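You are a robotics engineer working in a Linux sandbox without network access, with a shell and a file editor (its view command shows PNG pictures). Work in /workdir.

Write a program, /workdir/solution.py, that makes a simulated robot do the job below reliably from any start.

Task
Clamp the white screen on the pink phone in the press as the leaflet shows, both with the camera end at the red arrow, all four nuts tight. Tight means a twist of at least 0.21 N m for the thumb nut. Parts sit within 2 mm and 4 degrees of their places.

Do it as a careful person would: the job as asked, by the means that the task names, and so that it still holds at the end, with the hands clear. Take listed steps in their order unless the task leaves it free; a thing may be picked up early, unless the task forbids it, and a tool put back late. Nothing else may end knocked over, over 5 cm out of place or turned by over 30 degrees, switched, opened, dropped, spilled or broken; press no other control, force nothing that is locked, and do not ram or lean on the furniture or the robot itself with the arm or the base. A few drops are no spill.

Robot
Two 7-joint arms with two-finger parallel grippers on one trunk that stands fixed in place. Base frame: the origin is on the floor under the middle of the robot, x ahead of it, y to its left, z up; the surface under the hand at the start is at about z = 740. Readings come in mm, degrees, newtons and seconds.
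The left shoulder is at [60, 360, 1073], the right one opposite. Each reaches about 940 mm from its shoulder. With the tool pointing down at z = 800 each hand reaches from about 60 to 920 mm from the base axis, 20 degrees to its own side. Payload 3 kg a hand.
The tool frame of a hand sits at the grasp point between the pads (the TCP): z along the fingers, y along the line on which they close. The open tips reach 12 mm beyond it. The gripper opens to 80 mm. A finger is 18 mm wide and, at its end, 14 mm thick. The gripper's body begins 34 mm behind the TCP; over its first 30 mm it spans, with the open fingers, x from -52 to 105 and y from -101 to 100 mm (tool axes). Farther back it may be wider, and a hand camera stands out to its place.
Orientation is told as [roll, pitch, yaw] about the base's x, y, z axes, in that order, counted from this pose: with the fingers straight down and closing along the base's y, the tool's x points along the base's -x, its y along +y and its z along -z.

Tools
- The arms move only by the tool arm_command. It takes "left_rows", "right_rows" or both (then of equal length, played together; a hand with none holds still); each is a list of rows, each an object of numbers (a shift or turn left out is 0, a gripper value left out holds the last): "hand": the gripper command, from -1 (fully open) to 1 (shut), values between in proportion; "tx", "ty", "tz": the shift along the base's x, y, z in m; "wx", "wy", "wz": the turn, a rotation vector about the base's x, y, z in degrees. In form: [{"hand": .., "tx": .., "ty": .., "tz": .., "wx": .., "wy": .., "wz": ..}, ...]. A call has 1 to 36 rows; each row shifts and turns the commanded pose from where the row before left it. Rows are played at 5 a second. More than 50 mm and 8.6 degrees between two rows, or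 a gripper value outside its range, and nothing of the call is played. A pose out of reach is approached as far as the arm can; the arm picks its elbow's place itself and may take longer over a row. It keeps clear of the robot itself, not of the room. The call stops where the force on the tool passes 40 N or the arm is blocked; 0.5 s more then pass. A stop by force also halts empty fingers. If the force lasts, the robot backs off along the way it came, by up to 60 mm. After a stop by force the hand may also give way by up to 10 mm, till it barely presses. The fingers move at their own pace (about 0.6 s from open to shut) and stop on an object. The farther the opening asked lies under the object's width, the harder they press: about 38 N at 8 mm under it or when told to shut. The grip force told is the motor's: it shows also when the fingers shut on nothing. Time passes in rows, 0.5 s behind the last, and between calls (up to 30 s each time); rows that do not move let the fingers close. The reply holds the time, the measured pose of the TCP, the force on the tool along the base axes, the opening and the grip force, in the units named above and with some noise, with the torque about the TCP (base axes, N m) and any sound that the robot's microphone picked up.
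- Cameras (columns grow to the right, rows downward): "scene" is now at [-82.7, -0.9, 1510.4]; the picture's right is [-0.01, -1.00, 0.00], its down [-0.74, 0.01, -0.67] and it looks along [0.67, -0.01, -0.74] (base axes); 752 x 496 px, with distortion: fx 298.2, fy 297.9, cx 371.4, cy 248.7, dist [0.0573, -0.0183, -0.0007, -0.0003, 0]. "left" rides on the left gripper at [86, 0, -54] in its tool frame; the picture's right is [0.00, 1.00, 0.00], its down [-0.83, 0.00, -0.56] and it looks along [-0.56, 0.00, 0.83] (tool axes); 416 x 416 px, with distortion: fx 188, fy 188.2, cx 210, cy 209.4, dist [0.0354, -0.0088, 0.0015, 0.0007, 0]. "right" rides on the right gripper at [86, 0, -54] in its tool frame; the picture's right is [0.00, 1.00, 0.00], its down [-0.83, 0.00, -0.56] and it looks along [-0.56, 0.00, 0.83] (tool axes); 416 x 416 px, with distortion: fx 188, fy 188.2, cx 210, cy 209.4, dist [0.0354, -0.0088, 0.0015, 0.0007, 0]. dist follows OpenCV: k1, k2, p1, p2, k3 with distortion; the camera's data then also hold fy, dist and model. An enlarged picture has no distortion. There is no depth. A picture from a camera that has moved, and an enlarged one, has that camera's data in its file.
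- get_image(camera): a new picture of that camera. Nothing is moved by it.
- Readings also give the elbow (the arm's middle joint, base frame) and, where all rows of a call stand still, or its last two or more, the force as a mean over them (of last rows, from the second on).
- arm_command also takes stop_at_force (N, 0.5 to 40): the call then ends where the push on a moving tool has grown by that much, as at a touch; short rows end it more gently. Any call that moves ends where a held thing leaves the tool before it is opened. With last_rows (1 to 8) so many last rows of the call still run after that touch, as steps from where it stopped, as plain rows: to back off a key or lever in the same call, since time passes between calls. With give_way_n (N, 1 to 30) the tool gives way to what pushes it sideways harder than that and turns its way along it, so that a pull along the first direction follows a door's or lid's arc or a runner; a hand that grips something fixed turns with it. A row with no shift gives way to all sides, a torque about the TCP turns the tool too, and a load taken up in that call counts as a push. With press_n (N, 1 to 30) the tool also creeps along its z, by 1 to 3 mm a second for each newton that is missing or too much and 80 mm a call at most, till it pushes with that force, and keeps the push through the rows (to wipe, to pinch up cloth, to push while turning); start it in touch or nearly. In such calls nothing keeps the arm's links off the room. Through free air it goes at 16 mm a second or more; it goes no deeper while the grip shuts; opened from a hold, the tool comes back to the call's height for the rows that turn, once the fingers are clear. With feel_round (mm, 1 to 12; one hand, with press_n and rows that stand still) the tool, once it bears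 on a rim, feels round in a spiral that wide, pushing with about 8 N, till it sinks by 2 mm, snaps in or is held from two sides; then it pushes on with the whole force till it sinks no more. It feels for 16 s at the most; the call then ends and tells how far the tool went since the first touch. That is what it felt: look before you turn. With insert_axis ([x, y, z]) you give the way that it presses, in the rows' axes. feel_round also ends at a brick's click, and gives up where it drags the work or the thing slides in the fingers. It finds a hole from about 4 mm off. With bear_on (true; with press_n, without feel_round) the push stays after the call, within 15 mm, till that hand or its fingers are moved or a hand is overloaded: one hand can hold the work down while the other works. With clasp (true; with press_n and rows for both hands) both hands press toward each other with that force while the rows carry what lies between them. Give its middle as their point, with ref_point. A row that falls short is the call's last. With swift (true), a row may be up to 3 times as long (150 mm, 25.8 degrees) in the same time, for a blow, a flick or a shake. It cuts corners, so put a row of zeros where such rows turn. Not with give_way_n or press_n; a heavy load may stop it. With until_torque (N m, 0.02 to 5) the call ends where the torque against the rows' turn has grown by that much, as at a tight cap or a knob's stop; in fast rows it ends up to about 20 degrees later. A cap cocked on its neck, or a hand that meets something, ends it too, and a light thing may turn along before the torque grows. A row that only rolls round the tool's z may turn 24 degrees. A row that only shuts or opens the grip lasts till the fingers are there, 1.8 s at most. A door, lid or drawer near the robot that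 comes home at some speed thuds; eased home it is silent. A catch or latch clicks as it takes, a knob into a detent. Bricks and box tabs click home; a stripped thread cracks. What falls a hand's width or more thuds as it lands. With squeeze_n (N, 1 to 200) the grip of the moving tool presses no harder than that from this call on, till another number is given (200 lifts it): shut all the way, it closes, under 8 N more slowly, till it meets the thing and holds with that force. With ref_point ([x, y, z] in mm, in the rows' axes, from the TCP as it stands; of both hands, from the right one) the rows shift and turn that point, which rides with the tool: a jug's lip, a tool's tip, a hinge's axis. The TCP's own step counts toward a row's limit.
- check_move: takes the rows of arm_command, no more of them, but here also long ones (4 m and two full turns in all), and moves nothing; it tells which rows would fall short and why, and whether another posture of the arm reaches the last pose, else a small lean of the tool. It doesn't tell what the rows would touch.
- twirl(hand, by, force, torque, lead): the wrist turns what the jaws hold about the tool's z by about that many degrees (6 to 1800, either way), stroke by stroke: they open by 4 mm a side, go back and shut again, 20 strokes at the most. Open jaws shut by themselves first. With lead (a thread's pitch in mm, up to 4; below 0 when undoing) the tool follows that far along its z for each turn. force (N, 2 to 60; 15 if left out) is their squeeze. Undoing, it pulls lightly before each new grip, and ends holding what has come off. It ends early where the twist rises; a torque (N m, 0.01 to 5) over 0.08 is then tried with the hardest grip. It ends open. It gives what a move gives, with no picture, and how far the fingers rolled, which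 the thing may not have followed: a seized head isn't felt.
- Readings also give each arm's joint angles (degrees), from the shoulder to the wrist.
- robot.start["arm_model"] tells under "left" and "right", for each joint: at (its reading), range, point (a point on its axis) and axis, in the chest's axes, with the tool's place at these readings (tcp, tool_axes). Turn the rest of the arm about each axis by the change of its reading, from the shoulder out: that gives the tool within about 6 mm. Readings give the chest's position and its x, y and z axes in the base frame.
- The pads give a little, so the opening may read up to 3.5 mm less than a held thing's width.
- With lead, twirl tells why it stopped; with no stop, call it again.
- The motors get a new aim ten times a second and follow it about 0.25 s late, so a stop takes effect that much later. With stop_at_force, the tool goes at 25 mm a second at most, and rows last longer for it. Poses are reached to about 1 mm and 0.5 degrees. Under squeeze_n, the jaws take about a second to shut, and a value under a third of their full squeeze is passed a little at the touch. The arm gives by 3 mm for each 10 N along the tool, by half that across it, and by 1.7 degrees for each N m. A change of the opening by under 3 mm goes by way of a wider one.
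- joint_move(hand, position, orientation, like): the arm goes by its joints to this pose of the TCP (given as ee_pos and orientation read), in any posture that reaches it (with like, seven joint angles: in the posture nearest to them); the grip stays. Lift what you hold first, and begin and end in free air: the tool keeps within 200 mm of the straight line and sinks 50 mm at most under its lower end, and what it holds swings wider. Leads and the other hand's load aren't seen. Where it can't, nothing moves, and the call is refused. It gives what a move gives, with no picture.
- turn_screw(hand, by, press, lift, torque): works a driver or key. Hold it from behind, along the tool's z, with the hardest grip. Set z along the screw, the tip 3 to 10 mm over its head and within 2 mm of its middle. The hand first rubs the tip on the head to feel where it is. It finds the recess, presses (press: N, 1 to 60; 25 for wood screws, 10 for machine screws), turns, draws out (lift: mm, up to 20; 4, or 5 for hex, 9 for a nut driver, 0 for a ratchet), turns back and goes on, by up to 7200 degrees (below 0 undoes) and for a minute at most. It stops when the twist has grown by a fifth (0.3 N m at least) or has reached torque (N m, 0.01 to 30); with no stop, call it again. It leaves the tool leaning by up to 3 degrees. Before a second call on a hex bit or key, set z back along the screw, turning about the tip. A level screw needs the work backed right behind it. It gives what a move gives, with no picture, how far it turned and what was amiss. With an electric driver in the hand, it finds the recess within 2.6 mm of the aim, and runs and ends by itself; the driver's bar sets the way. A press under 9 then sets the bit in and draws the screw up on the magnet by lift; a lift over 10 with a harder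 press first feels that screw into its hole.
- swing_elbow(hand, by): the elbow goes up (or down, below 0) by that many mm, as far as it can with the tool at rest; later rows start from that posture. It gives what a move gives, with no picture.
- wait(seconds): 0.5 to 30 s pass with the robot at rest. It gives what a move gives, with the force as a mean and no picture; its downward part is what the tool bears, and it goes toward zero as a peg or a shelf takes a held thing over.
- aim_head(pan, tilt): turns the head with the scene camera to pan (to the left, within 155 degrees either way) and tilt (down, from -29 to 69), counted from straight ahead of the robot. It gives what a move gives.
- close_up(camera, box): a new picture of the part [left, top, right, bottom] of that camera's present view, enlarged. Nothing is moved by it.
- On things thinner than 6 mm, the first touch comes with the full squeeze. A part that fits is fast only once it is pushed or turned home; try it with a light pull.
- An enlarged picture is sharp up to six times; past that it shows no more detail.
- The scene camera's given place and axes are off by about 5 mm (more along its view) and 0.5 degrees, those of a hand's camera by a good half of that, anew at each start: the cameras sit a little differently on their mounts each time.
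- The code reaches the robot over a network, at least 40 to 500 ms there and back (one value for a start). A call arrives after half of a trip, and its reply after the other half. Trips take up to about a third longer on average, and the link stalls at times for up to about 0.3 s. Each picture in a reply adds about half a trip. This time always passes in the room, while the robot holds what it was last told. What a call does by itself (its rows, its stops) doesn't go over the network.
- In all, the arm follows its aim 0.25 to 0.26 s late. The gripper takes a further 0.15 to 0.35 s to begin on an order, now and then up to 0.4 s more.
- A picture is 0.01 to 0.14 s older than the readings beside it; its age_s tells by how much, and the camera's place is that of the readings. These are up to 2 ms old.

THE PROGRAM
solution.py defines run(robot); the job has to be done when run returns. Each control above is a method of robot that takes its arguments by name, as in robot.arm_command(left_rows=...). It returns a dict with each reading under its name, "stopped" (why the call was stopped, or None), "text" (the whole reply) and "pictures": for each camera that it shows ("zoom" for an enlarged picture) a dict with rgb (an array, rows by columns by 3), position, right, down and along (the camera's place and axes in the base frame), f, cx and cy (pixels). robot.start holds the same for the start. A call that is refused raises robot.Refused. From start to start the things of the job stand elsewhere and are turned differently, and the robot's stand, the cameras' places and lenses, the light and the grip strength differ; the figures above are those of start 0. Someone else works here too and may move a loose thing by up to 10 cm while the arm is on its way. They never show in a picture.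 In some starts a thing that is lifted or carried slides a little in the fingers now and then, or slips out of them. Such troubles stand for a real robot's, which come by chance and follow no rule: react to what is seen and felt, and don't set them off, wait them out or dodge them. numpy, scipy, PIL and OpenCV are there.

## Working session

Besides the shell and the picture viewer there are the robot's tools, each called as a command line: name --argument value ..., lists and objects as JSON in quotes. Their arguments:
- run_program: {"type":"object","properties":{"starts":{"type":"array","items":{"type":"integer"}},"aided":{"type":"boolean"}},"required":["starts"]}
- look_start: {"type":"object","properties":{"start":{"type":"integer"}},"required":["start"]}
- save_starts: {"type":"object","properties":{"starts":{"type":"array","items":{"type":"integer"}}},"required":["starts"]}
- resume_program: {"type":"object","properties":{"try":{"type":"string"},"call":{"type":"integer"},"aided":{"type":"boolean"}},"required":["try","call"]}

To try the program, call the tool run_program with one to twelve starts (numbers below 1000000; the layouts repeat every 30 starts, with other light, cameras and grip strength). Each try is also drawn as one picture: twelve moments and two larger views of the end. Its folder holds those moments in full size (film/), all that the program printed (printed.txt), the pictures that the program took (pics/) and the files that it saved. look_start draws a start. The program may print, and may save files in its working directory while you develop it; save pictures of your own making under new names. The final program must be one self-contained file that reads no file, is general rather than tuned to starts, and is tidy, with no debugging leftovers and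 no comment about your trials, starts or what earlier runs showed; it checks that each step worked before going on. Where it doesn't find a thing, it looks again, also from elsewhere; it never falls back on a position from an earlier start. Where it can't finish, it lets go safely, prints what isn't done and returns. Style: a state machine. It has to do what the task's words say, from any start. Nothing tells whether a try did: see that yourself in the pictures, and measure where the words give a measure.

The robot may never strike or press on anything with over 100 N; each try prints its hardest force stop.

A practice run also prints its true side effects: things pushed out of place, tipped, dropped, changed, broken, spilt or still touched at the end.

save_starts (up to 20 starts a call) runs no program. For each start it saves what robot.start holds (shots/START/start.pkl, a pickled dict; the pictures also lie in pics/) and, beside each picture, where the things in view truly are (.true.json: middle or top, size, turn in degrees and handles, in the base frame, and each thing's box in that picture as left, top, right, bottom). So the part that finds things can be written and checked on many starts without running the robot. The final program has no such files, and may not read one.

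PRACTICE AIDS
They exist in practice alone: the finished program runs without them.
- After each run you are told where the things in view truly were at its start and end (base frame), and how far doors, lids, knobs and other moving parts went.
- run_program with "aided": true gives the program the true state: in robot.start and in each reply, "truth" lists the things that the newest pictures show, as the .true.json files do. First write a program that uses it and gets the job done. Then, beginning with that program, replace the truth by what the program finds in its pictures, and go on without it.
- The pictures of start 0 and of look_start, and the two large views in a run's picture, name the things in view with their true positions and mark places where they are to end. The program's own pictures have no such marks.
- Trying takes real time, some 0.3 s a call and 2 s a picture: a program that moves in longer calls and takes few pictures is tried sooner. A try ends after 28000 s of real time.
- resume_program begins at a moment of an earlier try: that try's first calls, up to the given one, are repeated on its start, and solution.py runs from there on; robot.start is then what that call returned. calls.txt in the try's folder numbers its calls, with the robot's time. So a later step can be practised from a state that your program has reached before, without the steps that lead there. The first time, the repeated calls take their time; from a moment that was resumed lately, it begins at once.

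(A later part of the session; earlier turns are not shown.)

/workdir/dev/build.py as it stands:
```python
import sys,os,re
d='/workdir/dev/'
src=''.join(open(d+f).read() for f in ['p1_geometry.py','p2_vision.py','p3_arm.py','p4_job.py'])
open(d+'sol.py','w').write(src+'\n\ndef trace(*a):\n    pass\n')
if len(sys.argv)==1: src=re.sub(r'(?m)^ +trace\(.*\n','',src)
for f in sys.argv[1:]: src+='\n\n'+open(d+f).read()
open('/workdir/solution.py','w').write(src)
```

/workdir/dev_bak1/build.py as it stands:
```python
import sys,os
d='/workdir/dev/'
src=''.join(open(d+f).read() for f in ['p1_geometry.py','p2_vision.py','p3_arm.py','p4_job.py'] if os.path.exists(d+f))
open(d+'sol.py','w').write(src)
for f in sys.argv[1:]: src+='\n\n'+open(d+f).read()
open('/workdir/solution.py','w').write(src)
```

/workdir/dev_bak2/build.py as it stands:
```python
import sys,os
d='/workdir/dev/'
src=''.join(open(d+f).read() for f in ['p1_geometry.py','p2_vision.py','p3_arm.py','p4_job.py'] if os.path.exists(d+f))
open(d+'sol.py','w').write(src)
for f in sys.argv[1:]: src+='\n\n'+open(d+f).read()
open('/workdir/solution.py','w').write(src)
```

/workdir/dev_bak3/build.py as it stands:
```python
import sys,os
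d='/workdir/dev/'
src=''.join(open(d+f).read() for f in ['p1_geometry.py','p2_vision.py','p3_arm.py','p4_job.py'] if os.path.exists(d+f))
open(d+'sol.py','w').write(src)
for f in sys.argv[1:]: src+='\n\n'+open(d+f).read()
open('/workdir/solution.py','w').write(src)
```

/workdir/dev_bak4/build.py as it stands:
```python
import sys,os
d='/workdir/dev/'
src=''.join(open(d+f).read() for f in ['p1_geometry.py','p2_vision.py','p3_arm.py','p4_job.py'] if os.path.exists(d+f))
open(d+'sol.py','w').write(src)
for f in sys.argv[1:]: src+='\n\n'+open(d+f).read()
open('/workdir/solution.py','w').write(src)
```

View /workdir/runs/032_start15/film.png

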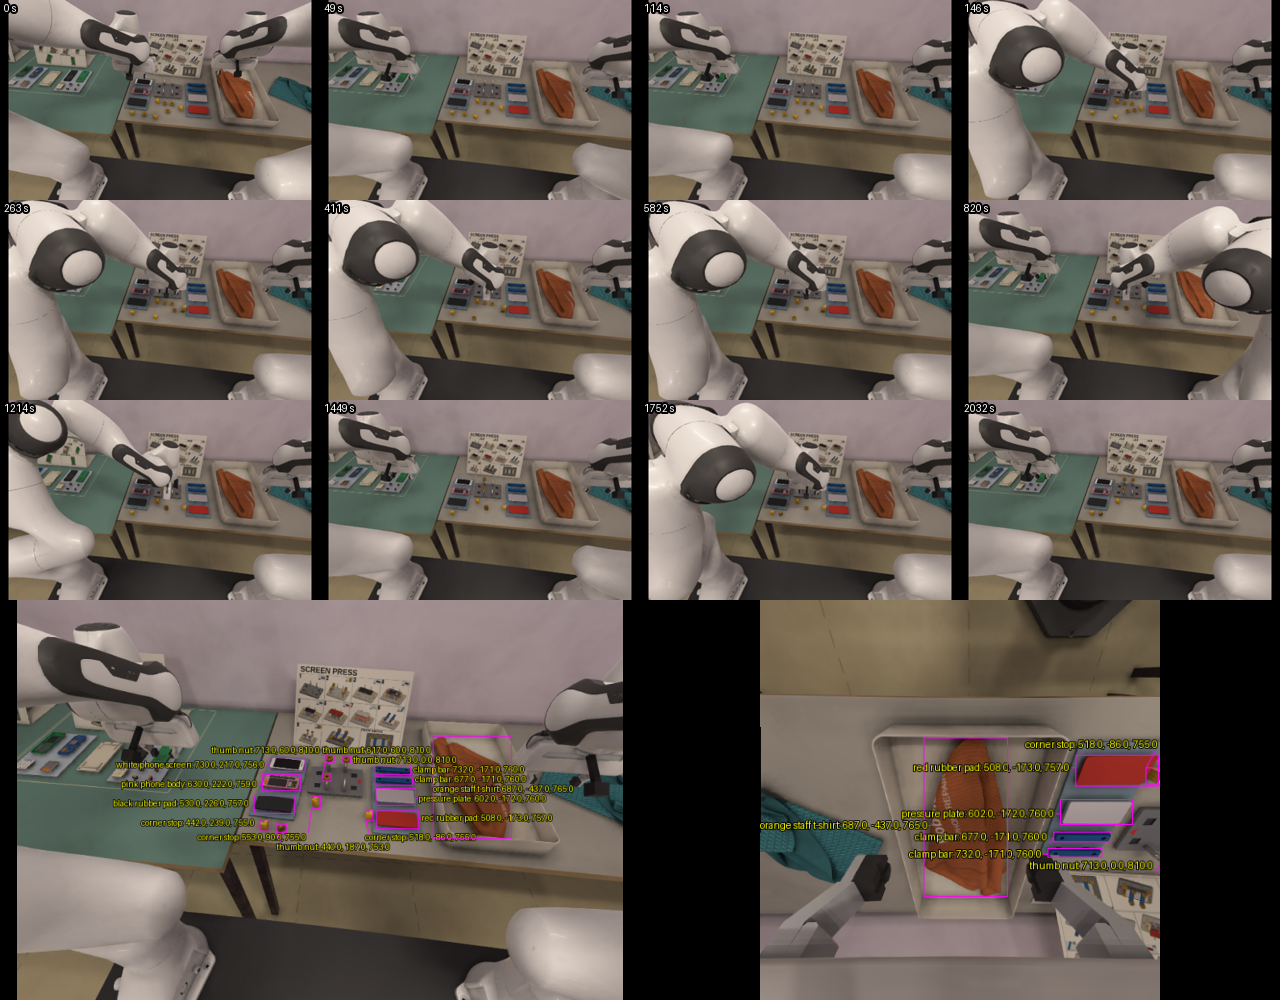

